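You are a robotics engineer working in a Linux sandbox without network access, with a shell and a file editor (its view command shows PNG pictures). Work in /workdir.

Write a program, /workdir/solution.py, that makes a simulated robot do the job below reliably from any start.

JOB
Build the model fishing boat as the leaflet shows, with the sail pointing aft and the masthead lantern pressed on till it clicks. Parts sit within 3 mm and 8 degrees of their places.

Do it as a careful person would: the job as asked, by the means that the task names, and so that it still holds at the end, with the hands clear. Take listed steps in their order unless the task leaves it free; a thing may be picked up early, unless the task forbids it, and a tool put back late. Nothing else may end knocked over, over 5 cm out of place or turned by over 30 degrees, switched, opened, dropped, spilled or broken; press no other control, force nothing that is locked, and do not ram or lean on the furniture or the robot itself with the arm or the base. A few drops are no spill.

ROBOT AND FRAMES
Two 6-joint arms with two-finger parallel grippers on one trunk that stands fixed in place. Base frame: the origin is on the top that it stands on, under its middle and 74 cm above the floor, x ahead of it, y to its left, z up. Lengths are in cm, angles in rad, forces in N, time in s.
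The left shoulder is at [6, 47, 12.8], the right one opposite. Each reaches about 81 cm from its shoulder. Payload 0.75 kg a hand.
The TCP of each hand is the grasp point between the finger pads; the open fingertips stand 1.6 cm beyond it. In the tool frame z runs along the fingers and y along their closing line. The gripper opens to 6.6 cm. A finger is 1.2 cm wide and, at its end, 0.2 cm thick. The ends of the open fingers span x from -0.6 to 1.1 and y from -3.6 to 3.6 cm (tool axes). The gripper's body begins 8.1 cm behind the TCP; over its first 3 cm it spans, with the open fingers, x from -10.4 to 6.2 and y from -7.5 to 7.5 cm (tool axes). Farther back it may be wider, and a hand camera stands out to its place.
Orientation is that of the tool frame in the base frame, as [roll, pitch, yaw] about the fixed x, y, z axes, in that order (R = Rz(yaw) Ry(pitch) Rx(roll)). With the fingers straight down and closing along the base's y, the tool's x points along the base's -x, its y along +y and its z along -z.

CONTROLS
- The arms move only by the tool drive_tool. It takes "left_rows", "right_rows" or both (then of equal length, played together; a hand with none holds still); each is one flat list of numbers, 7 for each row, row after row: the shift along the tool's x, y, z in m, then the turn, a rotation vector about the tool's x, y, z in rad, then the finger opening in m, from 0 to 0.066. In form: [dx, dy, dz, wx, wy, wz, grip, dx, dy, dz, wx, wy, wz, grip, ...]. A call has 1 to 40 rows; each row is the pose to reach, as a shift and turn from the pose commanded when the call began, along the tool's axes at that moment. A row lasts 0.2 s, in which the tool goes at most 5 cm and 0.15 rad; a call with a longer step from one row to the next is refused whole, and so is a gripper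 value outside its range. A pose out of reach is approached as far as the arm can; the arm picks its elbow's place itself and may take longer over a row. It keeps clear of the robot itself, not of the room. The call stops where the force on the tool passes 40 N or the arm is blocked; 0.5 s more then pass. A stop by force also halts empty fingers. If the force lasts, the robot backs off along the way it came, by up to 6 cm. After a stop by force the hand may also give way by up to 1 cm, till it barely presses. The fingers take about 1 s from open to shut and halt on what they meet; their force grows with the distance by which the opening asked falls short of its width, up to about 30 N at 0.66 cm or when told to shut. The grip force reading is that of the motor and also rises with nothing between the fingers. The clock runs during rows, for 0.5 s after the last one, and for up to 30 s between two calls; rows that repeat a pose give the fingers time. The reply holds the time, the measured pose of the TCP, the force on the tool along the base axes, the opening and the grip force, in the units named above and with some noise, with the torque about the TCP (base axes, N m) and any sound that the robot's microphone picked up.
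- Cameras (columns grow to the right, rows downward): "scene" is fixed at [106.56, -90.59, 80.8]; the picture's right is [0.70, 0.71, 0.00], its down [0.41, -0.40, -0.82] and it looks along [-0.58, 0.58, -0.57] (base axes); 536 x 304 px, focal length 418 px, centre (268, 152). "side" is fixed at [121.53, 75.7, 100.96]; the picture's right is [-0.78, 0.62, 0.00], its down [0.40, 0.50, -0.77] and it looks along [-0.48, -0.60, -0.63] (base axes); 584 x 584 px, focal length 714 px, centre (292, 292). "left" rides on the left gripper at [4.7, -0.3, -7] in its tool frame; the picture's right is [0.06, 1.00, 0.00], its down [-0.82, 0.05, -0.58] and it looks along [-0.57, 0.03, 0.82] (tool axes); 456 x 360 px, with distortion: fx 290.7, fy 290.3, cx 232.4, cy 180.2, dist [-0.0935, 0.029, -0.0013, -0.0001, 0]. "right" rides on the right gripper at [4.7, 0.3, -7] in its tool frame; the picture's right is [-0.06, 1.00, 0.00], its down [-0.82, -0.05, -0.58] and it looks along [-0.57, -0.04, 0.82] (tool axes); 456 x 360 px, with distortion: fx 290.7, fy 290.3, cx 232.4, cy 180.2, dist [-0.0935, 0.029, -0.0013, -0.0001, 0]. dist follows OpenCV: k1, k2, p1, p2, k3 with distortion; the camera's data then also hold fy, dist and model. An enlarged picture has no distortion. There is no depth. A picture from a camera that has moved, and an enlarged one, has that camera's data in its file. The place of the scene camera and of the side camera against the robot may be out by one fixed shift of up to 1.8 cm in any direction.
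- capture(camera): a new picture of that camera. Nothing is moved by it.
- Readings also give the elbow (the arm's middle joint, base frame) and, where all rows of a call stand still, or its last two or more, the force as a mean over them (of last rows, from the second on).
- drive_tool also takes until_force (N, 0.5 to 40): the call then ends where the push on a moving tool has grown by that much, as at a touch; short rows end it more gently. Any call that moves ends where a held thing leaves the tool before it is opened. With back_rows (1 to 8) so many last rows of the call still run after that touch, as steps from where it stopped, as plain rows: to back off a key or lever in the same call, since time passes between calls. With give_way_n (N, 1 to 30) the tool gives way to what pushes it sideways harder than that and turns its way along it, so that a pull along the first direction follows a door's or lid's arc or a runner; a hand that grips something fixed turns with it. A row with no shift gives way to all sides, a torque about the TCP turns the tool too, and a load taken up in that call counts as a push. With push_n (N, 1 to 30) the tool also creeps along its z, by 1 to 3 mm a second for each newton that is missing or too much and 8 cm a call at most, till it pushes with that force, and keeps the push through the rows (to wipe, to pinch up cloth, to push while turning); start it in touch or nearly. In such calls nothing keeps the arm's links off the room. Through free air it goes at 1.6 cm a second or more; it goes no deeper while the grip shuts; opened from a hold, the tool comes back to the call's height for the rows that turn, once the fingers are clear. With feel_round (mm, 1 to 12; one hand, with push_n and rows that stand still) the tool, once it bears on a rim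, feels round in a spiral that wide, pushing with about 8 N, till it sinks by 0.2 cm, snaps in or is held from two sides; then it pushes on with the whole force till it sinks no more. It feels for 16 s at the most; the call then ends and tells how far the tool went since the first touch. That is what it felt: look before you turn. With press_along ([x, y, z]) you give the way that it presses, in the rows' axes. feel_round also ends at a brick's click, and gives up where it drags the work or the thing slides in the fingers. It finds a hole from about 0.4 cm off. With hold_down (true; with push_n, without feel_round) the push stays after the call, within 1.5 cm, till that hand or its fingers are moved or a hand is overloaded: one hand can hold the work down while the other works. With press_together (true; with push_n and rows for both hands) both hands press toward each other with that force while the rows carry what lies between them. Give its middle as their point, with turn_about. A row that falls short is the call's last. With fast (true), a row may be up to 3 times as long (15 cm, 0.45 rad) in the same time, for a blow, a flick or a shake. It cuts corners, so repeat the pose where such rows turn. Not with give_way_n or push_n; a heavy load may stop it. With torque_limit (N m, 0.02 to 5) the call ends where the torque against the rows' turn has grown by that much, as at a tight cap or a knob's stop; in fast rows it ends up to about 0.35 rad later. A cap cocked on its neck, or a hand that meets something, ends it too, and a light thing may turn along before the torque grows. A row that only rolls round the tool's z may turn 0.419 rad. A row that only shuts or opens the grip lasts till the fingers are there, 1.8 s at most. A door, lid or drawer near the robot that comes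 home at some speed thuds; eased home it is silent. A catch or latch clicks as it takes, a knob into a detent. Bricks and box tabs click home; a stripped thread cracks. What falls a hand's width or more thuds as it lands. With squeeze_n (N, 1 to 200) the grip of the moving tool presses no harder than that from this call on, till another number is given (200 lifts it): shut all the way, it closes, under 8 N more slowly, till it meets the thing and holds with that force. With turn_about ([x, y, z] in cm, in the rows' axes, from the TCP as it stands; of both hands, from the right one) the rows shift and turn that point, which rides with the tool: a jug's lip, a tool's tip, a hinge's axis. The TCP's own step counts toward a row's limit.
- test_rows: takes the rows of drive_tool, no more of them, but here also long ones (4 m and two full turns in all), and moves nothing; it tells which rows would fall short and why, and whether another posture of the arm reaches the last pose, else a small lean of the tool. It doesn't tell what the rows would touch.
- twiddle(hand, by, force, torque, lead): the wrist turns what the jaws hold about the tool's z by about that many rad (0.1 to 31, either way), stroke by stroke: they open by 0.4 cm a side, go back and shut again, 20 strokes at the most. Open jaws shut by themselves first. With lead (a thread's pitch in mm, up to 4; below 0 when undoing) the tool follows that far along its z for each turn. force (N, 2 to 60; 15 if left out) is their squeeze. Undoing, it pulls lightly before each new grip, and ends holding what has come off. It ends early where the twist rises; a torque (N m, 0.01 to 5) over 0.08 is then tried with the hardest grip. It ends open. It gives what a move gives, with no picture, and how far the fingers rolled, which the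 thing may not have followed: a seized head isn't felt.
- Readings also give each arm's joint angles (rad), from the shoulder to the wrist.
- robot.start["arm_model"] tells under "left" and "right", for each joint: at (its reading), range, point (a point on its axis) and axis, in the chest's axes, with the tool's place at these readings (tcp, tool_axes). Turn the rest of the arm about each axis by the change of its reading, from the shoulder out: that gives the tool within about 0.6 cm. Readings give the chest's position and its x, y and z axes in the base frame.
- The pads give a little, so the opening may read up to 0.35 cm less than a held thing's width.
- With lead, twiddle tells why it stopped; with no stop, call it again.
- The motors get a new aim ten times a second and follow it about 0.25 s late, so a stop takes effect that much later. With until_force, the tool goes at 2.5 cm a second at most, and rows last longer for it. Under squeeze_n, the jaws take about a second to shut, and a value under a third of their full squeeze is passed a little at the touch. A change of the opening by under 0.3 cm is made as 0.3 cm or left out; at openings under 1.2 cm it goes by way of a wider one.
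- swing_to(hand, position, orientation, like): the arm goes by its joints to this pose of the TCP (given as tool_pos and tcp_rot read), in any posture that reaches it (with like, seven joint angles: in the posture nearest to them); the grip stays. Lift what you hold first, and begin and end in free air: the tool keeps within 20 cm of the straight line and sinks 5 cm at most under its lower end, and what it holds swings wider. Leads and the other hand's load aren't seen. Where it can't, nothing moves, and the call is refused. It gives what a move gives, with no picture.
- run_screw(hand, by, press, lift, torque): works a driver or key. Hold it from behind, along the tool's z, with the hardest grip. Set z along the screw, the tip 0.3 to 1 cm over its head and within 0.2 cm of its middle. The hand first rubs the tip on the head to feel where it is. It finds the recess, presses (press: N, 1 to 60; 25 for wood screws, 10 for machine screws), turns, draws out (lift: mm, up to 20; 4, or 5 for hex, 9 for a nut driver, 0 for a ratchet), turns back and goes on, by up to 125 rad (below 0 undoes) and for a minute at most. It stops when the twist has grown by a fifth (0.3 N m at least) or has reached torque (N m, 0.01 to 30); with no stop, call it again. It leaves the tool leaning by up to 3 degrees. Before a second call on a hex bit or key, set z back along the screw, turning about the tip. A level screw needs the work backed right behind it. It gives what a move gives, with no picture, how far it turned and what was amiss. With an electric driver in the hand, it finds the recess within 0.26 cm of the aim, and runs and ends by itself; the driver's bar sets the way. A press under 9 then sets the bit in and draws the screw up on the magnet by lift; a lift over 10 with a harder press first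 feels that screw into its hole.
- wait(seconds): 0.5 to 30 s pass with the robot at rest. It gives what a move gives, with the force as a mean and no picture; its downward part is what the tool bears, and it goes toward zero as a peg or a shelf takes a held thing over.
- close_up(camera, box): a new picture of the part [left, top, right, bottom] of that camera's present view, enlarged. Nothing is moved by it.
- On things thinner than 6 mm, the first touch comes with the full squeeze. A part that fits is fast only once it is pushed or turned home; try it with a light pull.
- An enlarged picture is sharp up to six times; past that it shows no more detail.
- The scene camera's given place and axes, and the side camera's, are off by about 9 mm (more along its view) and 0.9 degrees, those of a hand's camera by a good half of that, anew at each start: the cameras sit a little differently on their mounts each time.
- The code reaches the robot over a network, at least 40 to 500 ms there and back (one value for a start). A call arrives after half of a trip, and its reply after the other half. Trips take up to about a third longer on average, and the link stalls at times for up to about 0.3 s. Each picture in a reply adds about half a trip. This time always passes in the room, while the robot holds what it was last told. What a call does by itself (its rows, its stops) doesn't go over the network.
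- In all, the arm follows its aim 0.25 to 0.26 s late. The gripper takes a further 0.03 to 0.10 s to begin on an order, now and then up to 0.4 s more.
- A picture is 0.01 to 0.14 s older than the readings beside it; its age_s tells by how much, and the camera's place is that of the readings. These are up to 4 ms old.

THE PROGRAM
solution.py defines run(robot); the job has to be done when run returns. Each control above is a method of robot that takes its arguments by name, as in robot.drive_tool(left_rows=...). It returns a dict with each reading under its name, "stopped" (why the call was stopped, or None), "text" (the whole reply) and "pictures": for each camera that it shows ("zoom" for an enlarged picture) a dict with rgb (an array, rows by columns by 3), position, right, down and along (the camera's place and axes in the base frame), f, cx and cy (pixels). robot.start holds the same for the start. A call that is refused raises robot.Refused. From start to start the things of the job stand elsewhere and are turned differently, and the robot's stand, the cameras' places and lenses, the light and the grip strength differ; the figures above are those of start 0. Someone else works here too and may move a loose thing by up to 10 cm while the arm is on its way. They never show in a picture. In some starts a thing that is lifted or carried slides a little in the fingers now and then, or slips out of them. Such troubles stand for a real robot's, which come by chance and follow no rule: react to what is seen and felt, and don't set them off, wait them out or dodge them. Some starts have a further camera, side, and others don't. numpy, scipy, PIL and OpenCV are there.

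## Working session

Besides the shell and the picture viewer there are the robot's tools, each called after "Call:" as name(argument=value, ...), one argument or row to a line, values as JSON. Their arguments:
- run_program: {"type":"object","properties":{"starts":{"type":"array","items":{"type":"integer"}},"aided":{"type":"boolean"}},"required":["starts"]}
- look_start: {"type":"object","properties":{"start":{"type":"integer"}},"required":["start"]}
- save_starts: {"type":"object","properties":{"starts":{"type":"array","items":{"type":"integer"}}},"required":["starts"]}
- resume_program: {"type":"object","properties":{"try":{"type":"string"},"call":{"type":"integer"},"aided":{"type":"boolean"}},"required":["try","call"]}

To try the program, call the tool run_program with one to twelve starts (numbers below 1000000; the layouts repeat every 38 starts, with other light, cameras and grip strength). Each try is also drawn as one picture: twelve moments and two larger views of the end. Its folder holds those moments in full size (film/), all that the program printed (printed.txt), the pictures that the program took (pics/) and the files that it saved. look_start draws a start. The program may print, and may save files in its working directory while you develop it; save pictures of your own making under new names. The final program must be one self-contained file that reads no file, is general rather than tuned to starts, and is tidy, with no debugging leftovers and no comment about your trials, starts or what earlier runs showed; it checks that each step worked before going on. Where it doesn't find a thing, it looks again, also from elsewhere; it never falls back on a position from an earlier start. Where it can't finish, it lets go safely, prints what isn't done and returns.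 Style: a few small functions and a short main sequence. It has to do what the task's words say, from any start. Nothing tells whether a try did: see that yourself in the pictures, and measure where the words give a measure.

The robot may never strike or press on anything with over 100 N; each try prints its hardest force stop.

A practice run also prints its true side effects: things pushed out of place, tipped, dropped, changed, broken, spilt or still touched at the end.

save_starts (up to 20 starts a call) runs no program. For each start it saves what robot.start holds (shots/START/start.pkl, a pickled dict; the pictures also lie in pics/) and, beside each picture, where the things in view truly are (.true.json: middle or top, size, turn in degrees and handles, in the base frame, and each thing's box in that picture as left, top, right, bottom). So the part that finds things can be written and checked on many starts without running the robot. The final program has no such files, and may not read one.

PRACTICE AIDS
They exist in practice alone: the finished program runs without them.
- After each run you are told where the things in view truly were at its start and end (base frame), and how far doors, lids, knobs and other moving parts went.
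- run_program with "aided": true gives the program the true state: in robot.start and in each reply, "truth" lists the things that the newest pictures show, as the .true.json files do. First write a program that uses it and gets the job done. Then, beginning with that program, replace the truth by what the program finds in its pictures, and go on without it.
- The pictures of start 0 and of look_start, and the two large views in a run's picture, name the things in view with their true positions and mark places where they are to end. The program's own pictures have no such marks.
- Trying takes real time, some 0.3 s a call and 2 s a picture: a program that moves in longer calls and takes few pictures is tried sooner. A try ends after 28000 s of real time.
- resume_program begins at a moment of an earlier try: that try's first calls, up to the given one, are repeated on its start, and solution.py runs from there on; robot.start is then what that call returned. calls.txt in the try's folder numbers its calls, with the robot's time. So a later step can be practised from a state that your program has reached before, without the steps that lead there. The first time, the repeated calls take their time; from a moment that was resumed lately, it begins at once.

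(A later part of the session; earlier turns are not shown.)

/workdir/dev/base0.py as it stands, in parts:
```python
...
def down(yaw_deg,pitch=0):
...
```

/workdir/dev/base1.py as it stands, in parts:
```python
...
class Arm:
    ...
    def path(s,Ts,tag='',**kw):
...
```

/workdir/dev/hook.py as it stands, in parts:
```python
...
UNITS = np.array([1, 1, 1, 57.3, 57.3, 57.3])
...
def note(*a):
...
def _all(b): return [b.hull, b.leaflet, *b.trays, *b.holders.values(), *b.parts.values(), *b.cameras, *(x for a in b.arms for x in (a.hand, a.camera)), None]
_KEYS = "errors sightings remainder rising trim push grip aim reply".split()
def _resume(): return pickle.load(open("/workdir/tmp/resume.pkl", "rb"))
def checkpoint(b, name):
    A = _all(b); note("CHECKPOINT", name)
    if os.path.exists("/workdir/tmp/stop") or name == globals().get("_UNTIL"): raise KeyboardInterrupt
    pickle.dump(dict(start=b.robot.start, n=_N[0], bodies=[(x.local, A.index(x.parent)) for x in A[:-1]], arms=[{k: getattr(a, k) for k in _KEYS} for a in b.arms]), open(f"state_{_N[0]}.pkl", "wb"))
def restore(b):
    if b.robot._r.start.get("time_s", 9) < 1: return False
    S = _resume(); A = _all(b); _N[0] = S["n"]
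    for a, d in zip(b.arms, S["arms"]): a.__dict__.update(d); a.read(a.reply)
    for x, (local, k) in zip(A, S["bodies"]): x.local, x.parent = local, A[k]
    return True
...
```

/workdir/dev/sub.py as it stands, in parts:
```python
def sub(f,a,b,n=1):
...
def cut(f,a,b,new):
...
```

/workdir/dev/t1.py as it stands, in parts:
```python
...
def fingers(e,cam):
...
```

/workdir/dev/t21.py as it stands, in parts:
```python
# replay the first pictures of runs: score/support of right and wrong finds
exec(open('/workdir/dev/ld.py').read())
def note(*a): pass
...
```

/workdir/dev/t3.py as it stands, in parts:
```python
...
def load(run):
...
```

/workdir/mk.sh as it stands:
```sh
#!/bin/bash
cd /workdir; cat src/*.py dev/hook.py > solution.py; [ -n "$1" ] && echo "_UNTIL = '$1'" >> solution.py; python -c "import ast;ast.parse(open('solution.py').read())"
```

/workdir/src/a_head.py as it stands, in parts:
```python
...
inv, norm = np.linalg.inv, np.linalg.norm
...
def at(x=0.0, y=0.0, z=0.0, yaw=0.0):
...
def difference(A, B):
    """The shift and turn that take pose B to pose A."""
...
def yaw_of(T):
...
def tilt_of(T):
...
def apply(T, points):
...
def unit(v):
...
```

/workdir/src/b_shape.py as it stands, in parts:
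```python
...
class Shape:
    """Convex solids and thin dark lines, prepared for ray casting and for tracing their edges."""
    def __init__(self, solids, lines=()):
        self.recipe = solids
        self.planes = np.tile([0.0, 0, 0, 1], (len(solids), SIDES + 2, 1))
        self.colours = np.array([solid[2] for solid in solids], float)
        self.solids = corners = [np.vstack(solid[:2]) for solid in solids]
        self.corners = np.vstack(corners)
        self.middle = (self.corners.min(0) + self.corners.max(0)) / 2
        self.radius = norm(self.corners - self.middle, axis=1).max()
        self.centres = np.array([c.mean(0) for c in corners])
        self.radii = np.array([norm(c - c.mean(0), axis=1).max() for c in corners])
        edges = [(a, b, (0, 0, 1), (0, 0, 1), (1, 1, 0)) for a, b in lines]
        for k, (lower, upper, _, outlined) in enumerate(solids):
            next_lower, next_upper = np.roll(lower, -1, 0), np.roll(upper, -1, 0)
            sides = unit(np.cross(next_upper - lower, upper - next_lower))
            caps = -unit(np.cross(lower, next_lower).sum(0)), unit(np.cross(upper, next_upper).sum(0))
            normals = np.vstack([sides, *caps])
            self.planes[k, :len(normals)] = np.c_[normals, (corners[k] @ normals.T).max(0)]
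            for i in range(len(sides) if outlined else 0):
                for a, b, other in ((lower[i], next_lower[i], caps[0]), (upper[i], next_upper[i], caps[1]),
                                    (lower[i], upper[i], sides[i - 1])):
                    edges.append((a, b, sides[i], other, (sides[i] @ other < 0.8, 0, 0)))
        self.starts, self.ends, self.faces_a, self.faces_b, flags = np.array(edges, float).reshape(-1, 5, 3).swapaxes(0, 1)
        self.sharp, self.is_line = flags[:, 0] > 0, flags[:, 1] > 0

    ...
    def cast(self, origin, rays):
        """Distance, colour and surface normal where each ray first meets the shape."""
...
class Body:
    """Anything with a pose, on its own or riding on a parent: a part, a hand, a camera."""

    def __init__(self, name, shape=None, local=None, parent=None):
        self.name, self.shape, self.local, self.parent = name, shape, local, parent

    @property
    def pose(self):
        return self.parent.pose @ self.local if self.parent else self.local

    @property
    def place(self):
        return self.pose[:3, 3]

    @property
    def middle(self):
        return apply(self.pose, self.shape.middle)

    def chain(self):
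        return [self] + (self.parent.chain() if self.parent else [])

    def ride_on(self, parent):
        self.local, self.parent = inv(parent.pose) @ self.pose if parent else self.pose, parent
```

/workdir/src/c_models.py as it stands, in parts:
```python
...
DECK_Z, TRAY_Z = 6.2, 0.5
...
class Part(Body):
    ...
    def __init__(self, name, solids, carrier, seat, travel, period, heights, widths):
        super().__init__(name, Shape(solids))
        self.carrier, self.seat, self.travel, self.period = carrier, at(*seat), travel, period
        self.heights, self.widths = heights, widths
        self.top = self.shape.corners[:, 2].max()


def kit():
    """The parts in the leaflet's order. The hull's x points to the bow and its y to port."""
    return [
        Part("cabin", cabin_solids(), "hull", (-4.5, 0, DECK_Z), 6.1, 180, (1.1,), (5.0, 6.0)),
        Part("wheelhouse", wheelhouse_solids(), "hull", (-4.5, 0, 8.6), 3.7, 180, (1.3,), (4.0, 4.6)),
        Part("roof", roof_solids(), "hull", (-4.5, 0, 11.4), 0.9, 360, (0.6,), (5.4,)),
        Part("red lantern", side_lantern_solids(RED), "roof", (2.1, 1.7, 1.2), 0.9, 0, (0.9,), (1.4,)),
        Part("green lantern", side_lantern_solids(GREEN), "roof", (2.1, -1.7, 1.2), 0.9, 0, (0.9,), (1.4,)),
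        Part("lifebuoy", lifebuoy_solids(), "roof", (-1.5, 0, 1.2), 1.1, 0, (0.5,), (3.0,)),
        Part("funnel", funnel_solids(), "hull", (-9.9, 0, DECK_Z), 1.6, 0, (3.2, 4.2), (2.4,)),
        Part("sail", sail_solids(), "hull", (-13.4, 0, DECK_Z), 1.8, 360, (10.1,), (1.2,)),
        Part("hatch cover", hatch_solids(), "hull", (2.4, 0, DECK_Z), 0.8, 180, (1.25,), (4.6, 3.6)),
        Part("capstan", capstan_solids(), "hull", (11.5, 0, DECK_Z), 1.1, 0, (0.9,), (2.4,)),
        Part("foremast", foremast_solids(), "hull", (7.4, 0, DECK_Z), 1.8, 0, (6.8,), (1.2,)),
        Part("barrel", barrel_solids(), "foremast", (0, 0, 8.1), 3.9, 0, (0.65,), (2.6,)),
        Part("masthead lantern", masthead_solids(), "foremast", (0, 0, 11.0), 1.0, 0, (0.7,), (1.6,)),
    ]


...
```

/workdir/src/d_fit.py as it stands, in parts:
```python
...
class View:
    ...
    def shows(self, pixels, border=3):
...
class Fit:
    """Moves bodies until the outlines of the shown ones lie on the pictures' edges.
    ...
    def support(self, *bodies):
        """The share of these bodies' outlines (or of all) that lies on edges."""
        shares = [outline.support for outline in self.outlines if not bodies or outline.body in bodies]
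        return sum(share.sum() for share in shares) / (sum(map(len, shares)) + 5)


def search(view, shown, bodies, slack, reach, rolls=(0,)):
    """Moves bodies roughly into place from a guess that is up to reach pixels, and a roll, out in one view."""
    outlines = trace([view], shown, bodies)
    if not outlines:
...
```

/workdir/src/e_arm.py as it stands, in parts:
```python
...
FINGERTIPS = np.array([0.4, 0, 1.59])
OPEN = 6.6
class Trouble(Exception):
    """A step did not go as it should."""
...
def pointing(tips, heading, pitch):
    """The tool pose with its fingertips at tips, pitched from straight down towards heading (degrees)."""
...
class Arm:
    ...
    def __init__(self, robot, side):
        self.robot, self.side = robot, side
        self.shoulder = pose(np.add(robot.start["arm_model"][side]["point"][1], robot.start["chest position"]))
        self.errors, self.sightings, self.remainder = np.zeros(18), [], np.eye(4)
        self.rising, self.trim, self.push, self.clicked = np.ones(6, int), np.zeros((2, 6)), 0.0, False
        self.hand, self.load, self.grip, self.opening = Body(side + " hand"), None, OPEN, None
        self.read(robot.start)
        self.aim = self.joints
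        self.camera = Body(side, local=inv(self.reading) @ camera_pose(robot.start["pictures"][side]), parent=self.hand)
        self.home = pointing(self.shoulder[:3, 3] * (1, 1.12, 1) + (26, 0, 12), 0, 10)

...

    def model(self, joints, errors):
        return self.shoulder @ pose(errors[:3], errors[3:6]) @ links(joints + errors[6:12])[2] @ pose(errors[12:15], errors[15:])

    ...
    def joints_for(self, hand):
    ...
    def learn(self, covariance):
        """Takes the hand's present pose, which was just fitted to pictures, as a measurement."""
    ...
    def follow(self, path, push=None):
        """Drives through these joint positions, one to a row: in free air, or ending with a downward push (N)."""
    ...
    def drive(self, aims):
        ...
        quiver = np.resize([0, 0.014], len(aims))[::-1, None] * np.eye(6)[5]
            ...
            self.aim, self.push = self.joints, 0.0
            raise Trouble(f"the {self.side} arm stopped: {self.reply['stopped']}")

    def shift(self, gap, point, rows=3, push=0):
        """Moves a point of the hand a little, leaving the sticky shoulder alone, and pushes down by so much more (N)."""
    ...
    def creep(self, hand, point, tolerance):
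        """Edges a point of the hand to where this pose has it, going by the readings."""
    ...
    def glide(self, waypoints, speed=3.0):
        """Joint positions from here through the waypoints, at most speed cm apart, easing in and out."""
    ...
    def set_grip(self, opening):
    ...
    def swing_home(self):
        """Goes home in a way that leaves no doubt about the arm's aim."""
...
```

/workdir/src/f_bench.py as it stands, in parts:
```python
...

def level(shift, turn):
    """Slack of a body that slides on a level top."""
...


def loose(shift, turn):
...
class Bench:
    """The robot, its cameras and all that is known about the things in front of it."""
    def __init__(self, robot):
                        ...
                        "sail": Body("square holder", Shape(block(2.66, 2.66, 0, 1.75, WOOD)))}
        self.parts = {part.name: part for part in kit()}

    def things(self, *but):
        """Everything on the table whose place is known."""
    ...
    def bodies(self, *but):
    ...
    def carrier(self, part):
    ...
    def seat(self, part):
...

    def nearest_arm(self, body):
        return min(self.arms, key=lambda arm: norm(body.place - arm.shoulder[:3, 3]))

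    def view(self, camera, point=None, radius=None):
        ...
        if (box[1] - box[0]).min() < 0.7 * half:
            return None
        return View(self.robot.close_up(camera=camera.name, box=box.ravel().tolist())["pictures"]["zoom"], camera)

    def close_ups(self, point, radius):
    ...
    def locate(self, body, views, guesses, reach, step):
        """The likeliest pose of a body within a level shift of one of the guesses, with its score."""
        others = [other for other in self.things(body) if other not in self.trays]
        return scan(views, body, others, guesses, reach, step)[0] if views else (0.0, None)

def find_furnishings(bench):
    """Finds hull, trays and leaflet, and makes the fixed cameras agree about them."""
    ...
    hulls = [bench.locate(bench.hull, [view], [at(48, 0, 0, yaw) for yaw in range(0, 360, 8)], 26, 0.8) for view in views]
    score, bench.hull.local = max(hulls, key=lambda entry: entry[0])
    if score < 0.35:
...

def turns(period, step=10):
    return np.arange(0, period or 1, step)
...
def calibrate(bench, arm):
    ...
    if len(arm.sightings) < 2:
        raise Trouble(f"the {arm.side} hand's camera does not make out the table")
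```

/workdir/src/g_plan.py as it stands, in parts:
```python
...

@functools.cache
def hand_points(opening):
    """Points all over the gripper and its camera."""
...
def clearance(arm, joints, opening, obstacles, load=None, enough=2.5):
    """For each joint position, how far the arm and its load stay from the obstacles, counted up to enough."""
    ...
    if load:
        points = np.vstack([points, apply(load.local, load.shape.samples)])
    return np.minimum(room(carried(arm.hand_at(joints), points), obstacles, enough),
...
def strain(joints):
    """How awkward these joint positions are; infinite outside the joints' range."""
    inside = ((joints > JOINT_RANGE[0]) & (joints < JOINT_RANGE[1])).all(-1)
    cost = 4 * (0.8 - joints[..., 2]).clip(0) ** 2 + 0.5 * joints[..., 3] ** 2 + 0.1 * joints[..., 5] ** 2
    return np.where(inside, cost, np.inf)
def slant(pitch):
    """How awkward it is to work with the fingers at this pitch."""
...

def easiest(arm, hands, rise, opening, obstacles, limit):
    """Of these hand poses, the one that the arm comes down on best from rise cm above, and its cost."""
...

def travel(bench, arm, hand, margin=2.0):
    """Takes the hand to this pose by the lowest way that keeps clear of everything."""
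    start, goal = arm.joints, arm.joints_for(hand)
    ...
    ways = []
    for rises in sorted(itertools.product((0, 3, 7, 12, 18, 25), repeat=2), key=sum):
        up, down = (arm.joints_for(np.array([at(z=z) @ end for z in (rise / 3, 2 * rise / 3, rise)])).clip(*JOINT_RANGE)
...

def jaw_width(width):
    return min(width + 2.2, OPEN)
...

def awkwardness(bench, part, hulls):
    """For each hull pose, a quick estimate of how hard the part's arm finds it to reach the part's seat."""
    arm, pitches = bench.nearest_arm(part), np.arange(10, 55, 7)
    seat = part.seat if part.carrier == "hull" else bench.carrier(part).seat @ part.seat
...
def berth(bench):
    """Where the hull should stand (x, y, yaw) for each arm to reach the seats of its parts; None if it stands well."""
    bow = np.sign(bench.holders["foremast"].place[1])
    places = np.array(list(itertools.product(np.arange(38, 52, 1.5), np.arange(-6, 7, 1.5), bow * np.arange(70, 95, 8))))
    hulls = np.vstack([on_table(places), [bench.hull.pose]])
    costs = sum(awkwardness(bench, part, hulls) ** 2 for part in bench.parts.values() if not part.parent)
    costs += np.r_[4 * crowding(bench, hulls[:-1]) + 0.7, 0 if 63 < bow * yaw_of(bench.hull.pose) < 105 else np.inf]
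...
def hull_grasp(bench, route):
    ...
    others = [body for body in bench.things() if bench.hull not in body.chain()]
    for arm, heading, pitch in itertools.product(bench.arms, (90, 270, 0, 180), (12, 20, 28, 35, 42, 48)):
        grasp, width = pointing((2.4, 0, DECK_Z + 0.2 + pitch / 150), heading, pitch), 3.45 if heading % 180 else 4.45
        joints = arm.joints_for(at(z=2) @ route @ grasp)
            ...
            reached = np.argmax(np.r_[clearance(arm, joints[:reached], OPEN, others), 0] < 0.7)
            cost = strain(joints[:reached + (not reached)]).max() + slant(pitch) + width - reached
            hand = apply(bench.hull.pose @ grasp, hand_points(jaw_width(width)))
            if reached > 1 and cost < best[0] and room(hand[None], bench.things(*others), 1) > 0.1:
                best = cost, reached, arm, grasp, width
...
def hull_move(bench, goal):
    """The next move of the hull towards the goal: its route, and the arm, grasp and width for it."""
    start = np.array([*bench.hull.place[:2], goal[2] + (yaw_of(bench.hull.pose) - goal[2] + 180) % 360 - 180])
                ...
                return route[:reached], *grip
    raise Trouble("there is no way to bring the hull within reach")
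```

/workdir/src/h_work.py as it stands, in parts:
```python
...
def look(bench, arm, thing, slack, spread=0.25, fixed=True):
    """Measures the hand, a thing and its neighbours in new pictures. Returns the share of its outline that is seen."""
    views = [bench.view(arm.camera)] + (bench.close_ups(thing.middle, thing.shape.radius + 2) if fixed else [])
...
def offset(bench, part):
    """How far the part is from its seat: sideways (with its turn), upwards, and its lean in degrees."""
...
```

```bash
cd /workdir && cp -r src old/src_016 && cat > tmp/e.py <<'E'
import sys; sys.path.insert(0,'dev')
from sub import *
f='src/c_models.py'
sub(f,'(2.4, 0, DECK_Z), 0.8, 180','(2.4, 0, 6.3), 0.7, 180')
sub(f,'(0, 0, 8.1), 3.9','(0, 0, 8.05), 3.95')
sub(f,'(0, 0, 11.0), 1.0','(0, 0, 11.15), 0.85')
sub(f,'''        self.top = self.shape.corners[:, 2].max()
''','''        self.alike = [at(yaw=yaw) for yaw in range(0, 360, period or 12)]
        self.needs_click = name == "masthead lantern"
''')
sub('src/b_shape.py','''        self.radius = norm(''','''        self.top = self.corners[:, 2].max()
        self.radius = norm(''')
f='src/d_fit.py'
sub(f,'''(sum(map(len, shares)) + 5)
''','''(sum(map(len, shares)) + 5)

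    def refutes(self, body):
        """Whether the body should show well in these views but does not."""
        return sum(len(o.points) for o in self.outlines if o.body is body) > 60 and self.support(body) < 0.5
''')
f='src/e_arm.py'
sub(f,'''        self.home = pointing(''','''        self.pinch = Body("pinch", local=pose(FINGERTIPS), parent=self.hand)
        self.home = pointing(''')
sub(f,'''    def model(self, joints, errors):''','''    @property
    def held(self):
        """The pose of the load in the hand."""
        return self.pinch.local @ self.load.local

    def heading(self, place):
        return np.degrees(np.arctan2(*(place - self.shoulder[:3, 3])[1::-1]))

    def model(self, joints, errors):''')
sub(f,'''raise Trouble(f"the {self.side} arm stopped: {self.reply['stopped']}")''','''raise Trouble(self.reply["stopped"].split(";")[0])''')

f='src/f_bench.py'
sub(f,'''        self.parts = {part.name: part for part in kit()}
''','''        self.parts = {part.name: part for part in kit()}
        self.hull_moves_left = HULL_MOVES
''')
sub(f,'''def level(shift, turn):''','''HULL_MOVES = 5
CONVINCING = 0.22


def level(shift, turn):''')
sub(f,'''    def nearest_arm(self, body):
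        return min(self.arms, key=lambda arm: norm(body.place - arm.shoulder[:3, 3]))
''','''    def offset(self, part):
        """The pose of a part as seen from its seat."""
        return inv(self.seat(part)) @ part.pose

    def seated(self, part):
        if part.local is None or self.carrier(part).local is None:
            return False
        gap, period = self.offset(part), part.period or 1
        return norm(gap[:3, 3]) < 0.28 and tilt_of(gap) < 7 and abs((yaw_of(gap) + period / 2) % period - period / 2) < 7

    def done(self, part):
        return part.parent is self.carrier(part) and self.seated(part) and not part.needs_click

    def nearest_arms(self, place):
        return sorted(self.arms, key=lambda arm: norm(place - arm.shoulder[:3, 3]))
''')
cut(f,'def turns(period','',new='''def find_hull(bench):
    """Finds the hull again, near where it was."""
    hull, before = bench.hull, at(*bench.hull.place[:2], 0, yaw_of(bench.hull.pose))
    views = bench.close_ups(hull.middle, 26)
    hull.local = bench.locate(hull, views, [before @ at(yaw=yaw) for yaw in range(-36, 37, 4)], 14, 0.5)[1]
    support = Fit(views, [hull], bench.bodies(), {hull: level(1, 0.05)}, 0.7).support()
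    note("hull found", support, hull.place[:2], yaw_of(hull.pose))
    if support < 0.55:
        hull.local = before
        raise Trouble("the hull is not to be seen")
    if norm(hull.place - before[:3, 3]) > 3:
        bench.hull_moves_left = HULL_MOVES


def rests(part):
    """The ways a part can rest on a level top: upright, lying with its top towards x, upside down."""
    lying = [pose(turn=(0, np.pi / 2, 0)) @ at(yaw=yaw) for yaw in range(0, part.period or 1, 90)]
    poses = []
    for turn in (at(), *lying, pose(turn=(0, np.pi, 0))):
        corners = apply(turn, part.shape.corners)
        low, size = corners.min(0), np.ptp(corners, axis=0)
        if not poses or size[2] < 2.9 * size.min():
            poses.append(pose(-low - size * (0.5, 0.5, 0)) @ turn)
    return poses


def match(bench, body, views, guess):
    """Fits a body to the views from a guess. Returns the share of its outline that is seen, and its pose."""
    body.local = guess
    return Fit(views, [body], bench.bodies(body) + [body], {body: [0.5, 0.5, 0.05, 0.03, 0.03, 0.2]}, 0.3).support(), body.local


def seek(bench, body, period, views, place, rest):
    """How convincing the best match of a body resting near a place is, and its pose."""
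    if not views:
        return 0.0, None
    period = period if abs(rest[2, 2]) > 0.9 else 360
    guesses = [at(*place, yaw) @ rest for yaw in range(0, period or 1, 10)]
    score, guess = bench.locate(body, views, guesses, 14, 0.3 if period else 0.18)
    support, found = match(bench, body, views, guess)
    note("   seek", body.name, place, tilt_of(rest), score, support, score * support ** 2, found[:3, 3])
    return score * support ** 2, found


def best_of(entries):
    return max(entries, key=lambda entry: entry[0])


def find_parts(bench, tiles):
    """Finds the parts on the trays, large ones first, so that small ones are not taken for pieces of them."""
    for part in sorted(bench.parts.values(), key=lambda part: -part.shape.radius):
        holder = bench.holders.get(part.name)
        body = Body(part.name, Shape(part.shape.recipe + holder.shape.recipe)) if holder else part
        merit, found = best_of(seek(bench, body, part.period, tiles[tray], tray.place + (0, 0, TRAY_Z), at()) for tray in bench.trays)
        part.local = at(*found[:2, 3], TRAY_Z, yaw_of(found)) if merit > 0.8 * CONVINCING else None
        if holder:
            holder.local = part.local
    slack = {camera: loose(0.5, 0.005) for camera in bench.cameras} | {body: resting(bench, body, 0.1) for body in bench.things()}
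    Fit(sum(tiles.values(), []), bench.things(), bench.bodies(), slack, 0.15)


def resting(bench, body, shift):
    """Slack of a thing that stands on something. Masts may lean."""
    lean = 0.02 if body.name in bench.holders else 0.002
    return [shift, shift, 0.005, lean, lean, shift / 5] if body.name in bench.parts else level(shift, shift / 10)
''')
sub(f,'''    score, bench.hull.local = max(hulls, key=lambda entry: entry[0])''','''    score, bench.hull.local = best_of(hulls)''')
sub(f,'''if other not in self.trays]''','''if other not in self.trays and body not in other.chain()]''')

f='src/g_plan.py'
sub(f,'apply(load.local, load.shape.samples)','apply(arm.held, load.shape.samples)')
sub(f,'cost = 4 * (0.8 - joints[..., 2])','cost = 9 * (0.85 - joints[..., 2])')
cut(f,'def easiest','def travel','''def easiest(arm, hands, rise, opening, obstacles, limit=HOPELESS):
    """Of these hand poses, the one that the arm comes down on best from rise cm above: its cost, and it or None."""
    hands = np.array(hands)
    joints = arm.joints_for(np.array([at(z=z) for z in np.linspace(0, rise, 2 + int(rise / 2))]) @ hands[:, None])
    costs, best = strain(joints).max(1) + slant(np.degrees(np.arccos(-hands[:, 2, 2].clip(-1, 1)))) / 2, (limit, None)
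    for k in np.argsort(costs):
        if costs[k] >= best[0]:
            break
        gap = clearance(arm, joints[k], opening, obstacles, enough=1.5).min()
        if gap > 0.15 and costs[k] + 2 * (1.5 - gap) ** 2 < best[0]:
            best = costs[k] + 2 * (1.5 - gap) ** 2, hands[k]
    return best


''')
sub(f,'''@functools.cache
def hand_points''','''HOPELESS = 14
PITCHES = (20, 12, 28, 4, 35, 41, 47, 55, 65, 78, 90, 105, 120, 135, -10, -30, -45, -60, -90, -135)


@functools.cache
def hand_points''')
sub(f,'''def travel(bench, arm, hand, margin=2.0):
    """Takes the hand to this pose by the lowest way that keeps clear of everything."""''','''def travel(bench, arm, hand, margin=2.0, lift=0):
    """Takes the hand up by lift or more, and on to this pose by the lowest way that keeps clear of everything."""''')
sub(f,'''sorted(itertools.product((0, 3, 7, 12, 18, 25), repeat=2), key=sum):''','''sorted(np.maximum(list(itertools.product((0, 3, 7, 12, 18, 25), repeat=2)), (lift, 0)), key=sum):''')
cut(f,'def jaw_width','def awkwardness','''def make_way(bench, arm=None):
    """Sends all arms home but this one."""
    for other in bench.arms:
        if other is not arm and norm(other.hand.place - other.home[:3, 3]) > 8:
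            travel(bench, other, other.home)


def jaw_width(width):
    return min(width + 2.2, OPEN)


def plan(bench, arm, part, goal, rise):
    """The best grasp for this arm to take a part to a goal: the hand's pose, the same on the part, the width; or None."""
    obstacles, best, cost = bench.bodies(*(other.hand for other in bench.arms), part), None, HOPELESS
    sides = [(yaw, width) for k, width in enumerate(part.widths) for yaw in range(90 * k, part.period or 1, 180)]
    if part.name == "sail":
        sides = [(yaw, part.widths[0]) for yaw in range(0, 360, 15)]
    for pitch, height, (yaw, width) in itertools.product(PITCHES, part.heights, sides):
        grasp = pointing((0, 0, height), yaw, pitch) @ at(z=0.3 * np.sin(np.radians(pitch)) ** 4)
        tight = 1.5 * (width > OPEN - 1)
        putting, put = easiest(arm, [goal @ turn @ grasp for turn in part.alike], rise, jaw_width(width), obstacles, cost - tight)
        if put is not None:
            taking, take = easiest(arm, [part.pose @ turn @ grasp for turn in part.alike], 4, jaw_width(width), obstacles, cost - tight - putting)
            if take is not None:
                best, cost = (take, inv(goal) @ put, width), tight + putting + taking
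    note("  plan", arm.side, cost)
    return best


def free_spots(bench, part):
    """Places on the table and the trays with room for a part all round."""
    grid = np.stack(np.meshgrid(np.arange(20.0, 66), np.arange(-62.0, 63), 0.0), -1)[:, :, 0]
    above = np.array([40, 0, 500.0])
    depths = cast(bench.things(part) + [bench.table], above, grid.reshape(-1, 3))[:, 0].reshape(grid.shape[:2])
    grid[..., 2] = above[2] + depths * unit(grid - above)[..., 2]
    reach = int(part.shape.radius + 2.5)
    flat = cv2.morphologyEx(grid[..., 2].copy(), cv2.MORPH_GRADIENT, np.ones((2 * reach + 1,) * 2), borderValue=9) < 0.2
    return grid[flat & (grid[..., 2] < 1)]


def stopovers(bench, arm, part):
    """Poses in which an arm can set a part down to grip it anew, the most useful first."""
    spots = free_spots(bench, part)
    ranges = norm((spots - arm.shoulder[:3, 3])[:, :2], axis=1)
    steady = [rest for rest in rests(part)[part.name in bench.holders:] if tilt_of(rest) < 100]
    for swing, rest, out in sorted(itertools.product((0, 180, 90, 270), steady, (36, 46)), key=lambda way: tilt_of(way[1]) > 45):
        for spot in spots[np.argsort(abs(ranges - out) + 0.05 * abs(spots[:, 1] - 0.7 * arm.shoulder[1, 3]))[:1]]:
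            yield at(*spot, arm.heading(spot) + swing) @ rest


''')
sub(f,'bench.nearest_arm(part), np.arange','bench.nearest_arms(part.place)[0], np.arange')
sub(f,'''    bow = np.sign(bench.holders["foremast"].place[1])
''','''    waiting = [part for part in bench.parts.values() if part.local is not None and not part.parent]
    bow = np.sign(sum(part.seat[0, 3] * part.place[1] for part in bench.things() if part.name in ("funnel", "capstan", "foremast")))
''')
sub(f,'for part in bench.parts.values() if not part.parent)','for part in waiting)')
sub(f,'''(12, 20, 28, 35, 42, 48)):
        grasp, width = pointing((2.4, 0, DECK_Z + 0.2 + pitch / 150)''','''(12, 20, 28, 35, 42, 48, 55)):
        grasp, width = pointing((2.4, 0, DECK_Z + 0.15 + pitch / 150)''')
sub(f,'cost = strain(joints[:reached','cost = 2 * strain(joints[:reached')
sub(f,'bench.things(*others), 1) > 0.1','bench.things(*others), 1) > 0.05')
sub(f,'''    raise Trouble("there is no way to bring the hull within reach")''','''    return None''')
sub(f,'''its route, and the arm, grasp and width for it."""''','''its route, and the arm, grasp and width for it; or None."""''')
E
python tmp/e.py
cat > src/h_look.py <<'E'


# ---------------------------------------------------------------- looking with the hand cameras

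def look_over(bench, arm, place, swing=0, pitch=20):
    """Takes a hand camera to where it looks down on a place. False if the arm cannot get there."""
    heading, back = arm.heading(place) + swing, (22 - place[2]) * np.tan(np.radians(pitch + 20))
    stations = [pointing(apply(at(*place[:2], 0, heading), (-back - more, 0, 22)), heading, pitch) for more in (0, 3, 6, 9, 12, 15, -5, -10, -15)]
    joints = arm.joints_for(np.array(stations))
    usable = (strain(joints) < 2) & (clearance(arm, joints, OPEN, bench.bodies(arm.hand), enough=5) > 4)
    if usable.any():
        make_way(bench, arm)
        arm.grip = OPEN
        travel(bench, arm, stations[usable.argmax()], margin=4)
    return usable.any()


def find_mount(arm, view):
    """Finds how a hand camera sits, from the fingers in its view. False if they are not made out."""
    given, fits = arm.camera.local, []
    for depth in np.linspace(-1.5, 1.5, 5):
        arm.camera.local = given @ at(z=depth)
        search(view, [arm.hand], [arm.hand], {arm.camera: loose(0.6, 0.002)}, 60)
        fits.append((Fit([view], [arm.hand], [arm.hand], {arm.camera: loose(0.6, 0.006)}, 0.4, [given]).support(), arm.camera.local))
    support, arm.camera.local = best_of(fits + [(0.72, given)])
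    note("fingers", support, (arm.camera.local - given)[:3, 3])
    return arm.camera.local is not given


def calibrate(bench, arm):
    """Finds where the hand truly is in a few postures."""
    tray = bench.trays[bench.arms.index(arm)]
    for body, swing, pitch in ((tray, 0, 5), (tray, 50, 20), (tray, -50, 20), (bench.hull, 15, 25), (tray, 25, 30), (tray, -25, 10)):
        if len(arm.sightings) >= 4 or not look_over(bench, arm, body.middle, swing, pitch):
            continue
        view = bench.view(arm.camera)
        if arm.sightings or find_mount(arm, view):
            expected, slack = arm.hand.pose, {arm.hand: loose(1.0, 0.06)}
            search(view, bench.things(), bench.bodies(), slack, 50, np.arange(-6, 7, 2))
            fit = Fit([view], bench.things(), bench.bodies(), slack, 0.6, [expected])
            note("cal", fit.support(), difference(arm.hand.pose, expected))
            if fit.support() > 0.6:
                arm.learn(fit.covariance[arm.hand])
            else:
                arm.hand.local = expected
    if len(arm.sightings) < 2:
        raise Trouble(f"the {arm.side} hand's camera does not make out the table")


def survey(bench):
    """Finds everything on the table and calibrates both arms."""
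    for arm in bench.arms:
        arm.swing_home()
    for body in bench.things():
        body.local = None
    find_parts(bench, find_furnishings(bench))
    for arm in bench.arms:
        calibrate(bench, arm)


def look(bench, arm, thing, slack, spread=0.25, fixed=True):
    """Measures the hand, a thing and its neighbours in new pictures."""
    views = [bench.view(arm.camera)] + (bench.close_ups(thing.middle, thing.shape.radius + 2) if fixed else [])
    near = [body for body in bench.things(bench.leaflet) if norm(body.middle - thing.middle) < body.shape.radius + 10]
    slacks = {body: resting(bench, body, 0.05 if body is bench.hull else 0.02) for body in near if body is not thing}
    slacks |= {view.camera: loose(0.02, 0) for view in views[1:]}
    slacks |= {arm.hand: loose(0.2, 0.005), arm.pinch if thing is arm.load else thing: slack}
    before = {body: body.local for body in slacks}
    fit = Fit(views, bench.things(bench.leaflet) + [arm.hand], bench.bodies(), slacks, spread)
    note("  look", thing.name, fit.support(thing), fit.support(bench.hull), fit.support(), "hand", *[x for b in list(slacks)[-2:] for x in (difference(b.local, before[b]) * UNITS, "thing")][:3])
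    missing = bench.hull if fit.refutes(bench.hull) else thing if fit.support(thing) < 0.5 else None
    if missing:
        for body, body.local in before.items():
            pass
        raise Trouble(f"the {missing.name} is not seen where it should be")
    arm.learn(fit.covariance[arm.hand])


def sightings(bench, part, last):
    """Ever wider searches for a part that was last at this pose; each gives how convincing its find is, and the pose."""
    for guess in [bench.seat(part)] + [last] * (last is not None):
        support, found = match(bench, part, bench.close_ups(apply(guess, part.shape.middle), part.shape.radius + 2), guess)
        yield CONVINCING * support / 0.68, found
    places = [tray.place + (0, 0, TRAY_Z) for tray in bench.trays] + [bench.hull.place + (0, 0, DECK_Z)]
    places += [np.array([x, y, 0.0]) for x in (32, 58) for y in range(-50, 51, 25)]
    places.sort(key=lambda place: last is not None and norm(place - last[:3, 3]))
    for some in (places[:4], places[4:]):
        areas = [(bench.close_ups(place + (0, 0, 1), 18), place) for place in some]
        yield best_of(seek(bench, part, part.period, *area, rest) for area in areas for rest in rests(part))
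    for place in places:
        arm = bench.nearest_arms(place)[0]
        if look_over(bench, arm, place, pitch=10):
            views = [view for view in [bench.view(arm.camera, place, 18)] if view]
            yield best_of(seek(bench, part, part.period, views, place, rest) for rest in rests(part))


def find_part(bench, part):
    """Finds a part again, wherever and however it has come to rest."""
    last, part.parent = None if part.local is None else part.pose, None
    for merit, found in sightings(bench, part, last):
        note(" sighting", part.name, merit, found is not None and (found[:3, 3].round(1), round(tilt_of(found))))
        part.local = found if merit > CONVINCING else None
        if part.local is not None:
            return part.ride_on(bench.carrier(part) if bench.seated(part) else None)
    raise Trouble(f"the {part.name} is not to be found")
E
rm src/h_work.py; cat > src/i_work.py <<'E'


# ---------------------------------------------------------------- handling

def take_hold(bench, arm, thing, grasp, width):
    """Brings the fingers to a grasp on a resting thing, by sight, and shuts them."""
    slack = resting(bench, thing, 0.2) if tilt_of(thing.pose) < 3 else loose(0.2, 0.05)
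    above = apply(thing.pose, thing.shape.corners)[:, 2].max() - apply(thing.pose @ grasp, FINGERTIPS)[2]
    make_way(bench, arm)
    arm.grip = jaw_width(width)
    travel(bench, arm, at(z=max(3, above + 1.2)) @ thing.pose @ grasp)
    look(bench, arm, thing, slack, 0.4)
    arm.move(at(z=0.4) @ thing.pose @ grasp)
    look(bench, arm, thing, slack, fixed=False)
    arm.creep(thing.pose @ grasp, FINGERTIPS, 0.1)
    arm.set_grip(0)
    note(" grip", arm.opening, width, arm.reply[arm.side + "_grasp_force"])
    if not -0.65 < arm.opening - width < 0.2:
        raise Trouble(f"the fingers did not get the {thing.name}")
    arm.load, arm.pinch.local, arm.clicked = thing, pose(FINGERTIPS), False
    thing.ride_on(arm.pinch)
    look(bench, arm, thing, loose(0.1, 0.03), fixed=False)


def let_go(arm, carrier=None):
    """Relaxes the arm and opens the fingers."""
    arm.follow([arm.joints] * 2, push=0)
    if arm.load:
        arm.load.ride_on(carrier)
    arm.load = None
    arm.set_grip(jaw_width(arm.opening))


def rise(arm, height):
    arm.move(at(z=height) @ arm.hand.pose, 1.2)


def berth_hull(bench):
    """Slides the hull by its hatch frame towards where both arms reach the seats of their parts."""
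    make_way(bench)
    goal = berth(bench)
    move = goal is not None and hull_move(bench, goal)
    bench.hull_moves_left = bench.hull_moves_left - 1 if move else 0
    if move:
        route, arm, grasp, width = move
        note("hull", arm.side, width, 180 - tilt_of(grasp), route[-1][:2, 3], yaw_of(route[-1]))
        take_hold(bench, arm, bench.hull, grasp, width)
        arm.follow(arm.glide(arm.joints_for(route @ grasp), 1.1), push=-2)
        let_go(arm)
        travel(bench, arm, arm.home, lift=7)
        find_hull(bench)


def goals(bench, arm, part):
    """Where a part may go next, with the height to come down from: its seat, or else a stopover."""
    yield bench.seat(part), part.travel + 2
    yield from ((stopover, 2) for stopover in stopovers(bench, arm, part))


def pick(bench, part):
    """Picks a part up with a grasp that also suits the place where it goes."""
    for arm in bench.nearest_arms(part.place):
        for take, grasp, width in filter(None, (plan(bench, arm, part, *goal) for goal in goals(bench, arm, part))):
            note("PICK", part.name, arm.side, 180 - tilt_of(grasp), 180 - tilt_of(take), width)
            part.local, part.parent = take @ inv(grasp), None
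            on_boat = norm(bench.offset(part)[:2, 3]) < 1
            take_hold(bench, arm, part, grasp, width)
            return rise(arm, 3.5 + part.travel * on_boat)
    raise Trouble(f"the {part.name} is out of reach")


def reaches(bench, arm, goal, height):
    """Whether the arm can lower its load to a goal. Of the load's alike turns the easiest then counts as its own."""
    hands = [goal @ turn @ inv(arm.held) for turn in arm.load.alike]
    hand = easiest(arm, hands, height, jaw_width(arm.opening), bench.bodies(arm.hand, arm.load))[1]
    if hand is not None:
        arm.load.local = inv(hand @ arm.pinch.local) @ goal
    return hand is not None


def set_down(bench, arm):
    """Puts the load down in a free place."""
    goal = next((goal for goal in stopovers(bench, arm, arm.load) if reaches(bench, arm, at(z=0.2) @ goal, 2)), None)
    if goal is None:
        raise Trouble(f"there is nowhere to put the {arm.load.name} down")
    note("SET DOWN", goal[:3, 3], tilt_of(goal))
    travel(bench, arm, at(z=2) @ goal @ inv(arm.held))
    arm.move(goal @ inv(arm.held), 0.5, push=1)
    let_go(arm)
    rise(arm, 4)


def over_seat(bench, arm, height):
    """The hand pose that holds the load this high over its seat."""
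    return bench.seat(arm.load) @ at(z=height) @ inv(arm.held)


def watch(bench, arm, shift=0.05, turn=0.02):
    """Measures the load against its seat, and returns how high over it it is."""
    look(bench, arm, arm.load, loose(shift, turn), max(0.2, 2 * shift))
    note("  offset", difference(bench.offset(arm.load), np.eye(4)) * UNITS)
    return bench.offset(arm.load)[2, 3]


def dab(bench, arm, part):
    """Dabs the part down until it sinks onto its seat, correcting the aim by what each miss shows."""
    def gap(height):
        return difference(bench.seat(part) @ at(z=part.travel + height), part.pose)

    foot, up = arm.held[:3, 3], np.eye(6)[2]
    arm.shift(gap(0.35) * (0.8, 0.8, 1, 0.8, 0.8, 0.8), foot, 5)
    note("  gap", gap(0) * UNITS)
    stroke = gap(-0.55) * (0.5, 0.5, 1, 0.5, 0.5, 0.5)
    for _ in range(5):
        note(" enter")
        arm.shift(stroke, foot, 8)
        if watch(bench, arm) < part.travel - 0.2:
            return True
        arm.shift(gap(0) * (0.65, 0.65, 0, 0, 0, 0.5) + 1.5 * up, foot, 4)
        stroke = gap(-0.85) * up
    return False


def place(bench, arm, part):
    """Puts the held part on its seat and lets go."""
    travel(bench, arm, over_seat(bench, arm, part.travel + 2))
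    watch(bench, arm, 0.25, 0.06)
    arm.move(over_seat(bench, arm, part.travel + 1))
    watch(bench, arm)
    if not dab(bench, arm, part):
        return rise(arm, 2.5)
    for push in (2, 5, 8):
        note(" down", push)
        arm.move(over_seat(bench, arm, 0), 0.6, push)
        if watch(bench, arm, 0.1) < 0.18:
            break
    else:
        raise Trouble(f"the {part.name} does not go down")
    let_go(arm, bench.carrier(part))
    part.needs_click &= not arm.clicked
    rise(arm, 3)
    look(bench, arm, part, loose(0.1, 0.03))
    note("DONE", part.name, difference(bench.offset(part), np.eye(4))[:5] * UNITS[:5])


def press_home(bench, part):
    """Presses on top of a seated part with shut fingers, ever harder and keeping the mast upright, until it clicks."""
    edge = FINGERTIPS + (0.3, 0, 0)
    touches = [pointing((0, 0, part.shape.top), yaw, pitch) @ pose(FINGERTIPS - edge) for yaw in range(0, 360, 12) for pitch in (10, 20, 30)]
    _, hand, arm = min(((*easiest(arm, part.pose @ touches, 3, 0, bench.things(part)), arm) for arm in bench.arms), key=lambda way: way[0])
    if hand is None:
        raise Trouble(f"the {part.name} is out of reach")
    touch = inv(part.pose) @ hand
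    make_way(bench, arm)
    travel(bench, arm, at(z=2.5) @ hand)
    look(bench, arm, part, loose(0.05, 0.02))
    arm.set_grip(0)
    arm.move(at(z=0.8) @ part.pose @ touch)
    arm.creep(at(z=0.4) @ part.pose @ touch, edge, 0.1)
    arm.shift(difference(part.pose @ touch @ pose(edge), arm.hand.pose @ pose(edge)) * (0.5, 0.5, 1, 0, 0, 0), edge, 6)
    top, arm.clicked = apply(bench.seat(bench.carrier(part)) @ part.seat, (0, 0, part.shape.top)), False
    while not arm.clicked and arm.push < 36:
        gap = top - apply(arm.hand.pose, edge)
        note("press", arm.push, gap, arm.reply[arm.side + "_contact_force"])
        if norm(gap) > 0.9:
            break
        arm.shift(np.r_[0.6 * gap[:2], 0, 0, 0, 0], edge, 4, push=2)
    part.needs_click = not arm.clicked
    arm.shift(np.zeros(6), edge, 8, push=-arm.push)
    rise(arm, 3)
    arm.set_grip(OPEN)
    look(bench, arm, part, loose(0.1, 0.03))
    note("DONE", "pressed", difference(bench.offset(part), np.eye(4))[:5] * UNITS[:5])


# ---------------------------------------------------------------- the job

def advance(bench, part):
    """Takes the next step towards having a part in its place."""
    arm = next((arm for arm in bench.arms if arm.load is part), None)
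    if part.local is None:
        find_part(bench, part)
    elif arm and reaches(bench, arm, bench.seat(part), part.travel + 2):
        place(bench, arm, part)
    elif arm:
        set_down(bench, arm)
    elif bench.seated(part) and part.needs_click:
        press_home(bench, part)
    elif bench.hull_moves_left:
        berth_hull(bench)
    else:
        pick(bench, part)


def refit_load(bench, arm):
    """Finds how the load sits after it may have slid or turned in the fingers. False if it is not made out."""
    views = [bench.view(arm.camera)] + bench.close_ups(arm.load.middle, arm.load.shape.radius + 3)
    before, fits = arm.pinch.local, []
    for (x, z), turn in itertools.product(((0, 0), (0, 0.8), (0, -0.8), (0.6, 0.3), (-0.6, 0.3)), (0, 0.15, -0.15, 0.4, -0.4)):
        arm.pinch.local = before @ pose((x, 0, z), (0, turn, 0))
        fits.append((Fit(views, [arm.load], bench.bodies(), {arm.pinch: [0.4, 0.1, 0.4, 0.05, 0.2, 0.05]}, 0.4).support(), arm.pinch.local))
    support, arm.pinch.local = best_of(fits + [(0.58, before)])
    note("refit", support, difference(arm.pinch.local, before) * UNITS)
    return arm.pinch.local is not before


def withdraw(bench, arm):
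    """Takes an arm up and home from wherever it is. It keeps a part that it holds."""
    if arm.load in (None, bench.hull) or arm.opening < 0.5:
        let_go(arm)
    if norm(arm.hand.place - arm.home[:3, 3]) > 8:
        travel(bench, arm, arm.home, lift=np.clip(22 - arm.hand.place[2], 4, 14))
    arm.swing_home()


def recover(bench, part):
    """After trouble, draws the arms back and finds out anew where the hull and the part are."""
    for arm in bench.arms:
        withdraw(bench, arm)
    find_hull(bench)
    arm = next((arm for arm in bench.arms if arm.load), None)
    if arm and not refit_load(bench, arm):
        set_down(bench, arm)
        make_way(bench)
    if not (arm and arm.load):
        find_part(bench, part)


def persist(bench, step, remedy, finished):
    """Takes steps until finished, with a remedy after each one that runs into trouble."""
    troubles, troubled = [], False
    for _ in range(40):
        try:
            if not troubled and finished():
                return
            (remedy if troubled else step)()
            troubled = False
        except (Trouble, bench.robot.Refused, np.linalg.LinAlgError) as trouble:
            note("TROUBLE", trouble)
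            print("Trouble:", trouble)
            troubles, troubled = troubles + [str(trouble)], True
            if troubles.count(str(trouble)) > 4:
                break
    raise Trouble(troubles[-1] if troubles else "no try succeeds")


def mount(bench, part):
    checkpoint(bench, part.name)
    persist(bench, lambda: advance(bench, part), lambda: recover(bench, part), lambda: bench.done(part))


def inspect(bench):
    """Measures the whole boat with the arms away. A part that does not show in its place counts as lost."""
    make_way(bench)
    parts = list(bench.parts.values())
    slack = {bench.hull: level(0.3, 0.02)} | {part: loose(0.05, 0.02) for part in parts}
    views = [view for x in (-8, 7) for view in bench.close_ups(apply(bench.hull.pose, (x, 0, 12)), 11)]
    fit = Fit(views, list(slack), bench.bodies(), slack, 0.25)
    note("inspect", np.array([fit.support(part) for part in parts]), np.array([norm(bench.offset(part)[:3, 3]) for part in parts]))
    for part in filter(fit.refutes, parts):
        part.ride_on(None)


def stand_clear(bench):
    """Puts down whatever is held and takes both arms home."""
    def step():
        for arm in bench.arms:
            if arm.load:
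                withdraw(bench, arm)
            if arm.load:
                set_down(bench, arm)
            withdraw(bench, arm)

    persist(bench, step, step, lambda: all(not arm.load and norm(arm.hand.place - arm.home[:3, 3]) < 8 for arm in bench.arms))


def run(robot):
    bench = Bench(robot)
    try:
        restore(bench)
        persist(bench, lambda: survey(bench), lambda: None, lambda: all(len(arm.sightings) > 1 for arm in bench.arms))
        for _ in range(2):
            for part in bench.parts.values():
                mount(bench, part)
            inspect(bench)
    except Trouble as trouble:
        print("Giving up:", trouble)
    stand_clear(bench)
    left = [part.name for part in bench.parts.values() if not bench.done(part)]
    print("Not done: " + ", ".join(left) if left else "The boat is built.")
E
python - <<'E'
import sys; sys.path.insert(0,'/workdir/dev')
from sub import *
f='/workdir/dev/hook.py'
sub(f,'bodies=[(x.local','moves=b.hull_moves_left, bodies=[(x.local')
sub(f,'_N[0] = S["n"]','_N[0] = S["n"]; b.hull_moves_left = S.get("moves", 0)')
E
./mk.sh; cat dev/t13.py; sed -n '/def true_bench/,/return b/p' dev/t9.py
```

```text
from t9 import *
import ld
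ld.note=lambda *a:0
for s in range(38)[int(sys.argv[1])::2]:
    b=true_bench(s); t=time.time(); np.set_printoptions(precision=1)
    out=''
    for k in range(5):
        g=berth(b)
        if g is None: break
        try: r,a,gr,w=hull_move(b,g)
        except Trouble as e: out+=' FAIL'; break
        out+=f' {a.side} p{180-tilt_of(gr):.0f} w{w} n{len(r)}'; b.hull.local=r[-1]
    t=time.time()-t; out+=f' {b.hull.place[:2]} {yaw_of(b.hull.pose):.0f}'
    for p in b.parts.values():
        a=b.nearest_arm(p); c,take,put,_=plan(b,a,p)
        out+=f' {c:.1f}'+(f'/{180-tilt_of(put):.0f}' if put is not None else '')
        p.parent=b.carrier(p); p.local=p.seat
    print(s,out,round(t,1),flush=True)
def true_bench(s):
    r=R(); r.start=pickle.load(open(f'shots/{s}/start.pkl','rb')); b=Bench(r); T=LAY[s]
    tp=lambda t,z:at(*t['centre'][:2],z,t['yaw'])
    b.hull.local=tp(T['hull'],0); b.leaflet.local=tp(T['boat leaflet'],0) if 'boat leaflet' in T else at(16,0,0,90)
    for t in T.values():
        if NAMES[t['name']] in b.parts: b.parts[NAMES[t['name']]].local=tp(t,.5)
    b.parts['sail'].local=b.parts['sail'].local@at(2.45)
    for n in b.holders: b.holders[n].local=b.parts[n].local
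    b.trays[0].local=b.parts['roof'].local@at(4,.5,-.5); b.trays[1].local=b.parts['hatch cover'].local@at(4.5,0,-.5)
    for a in b.arms: a.hand.local=a.home; a.joints=a.joints_for(a.home)
    return b
```

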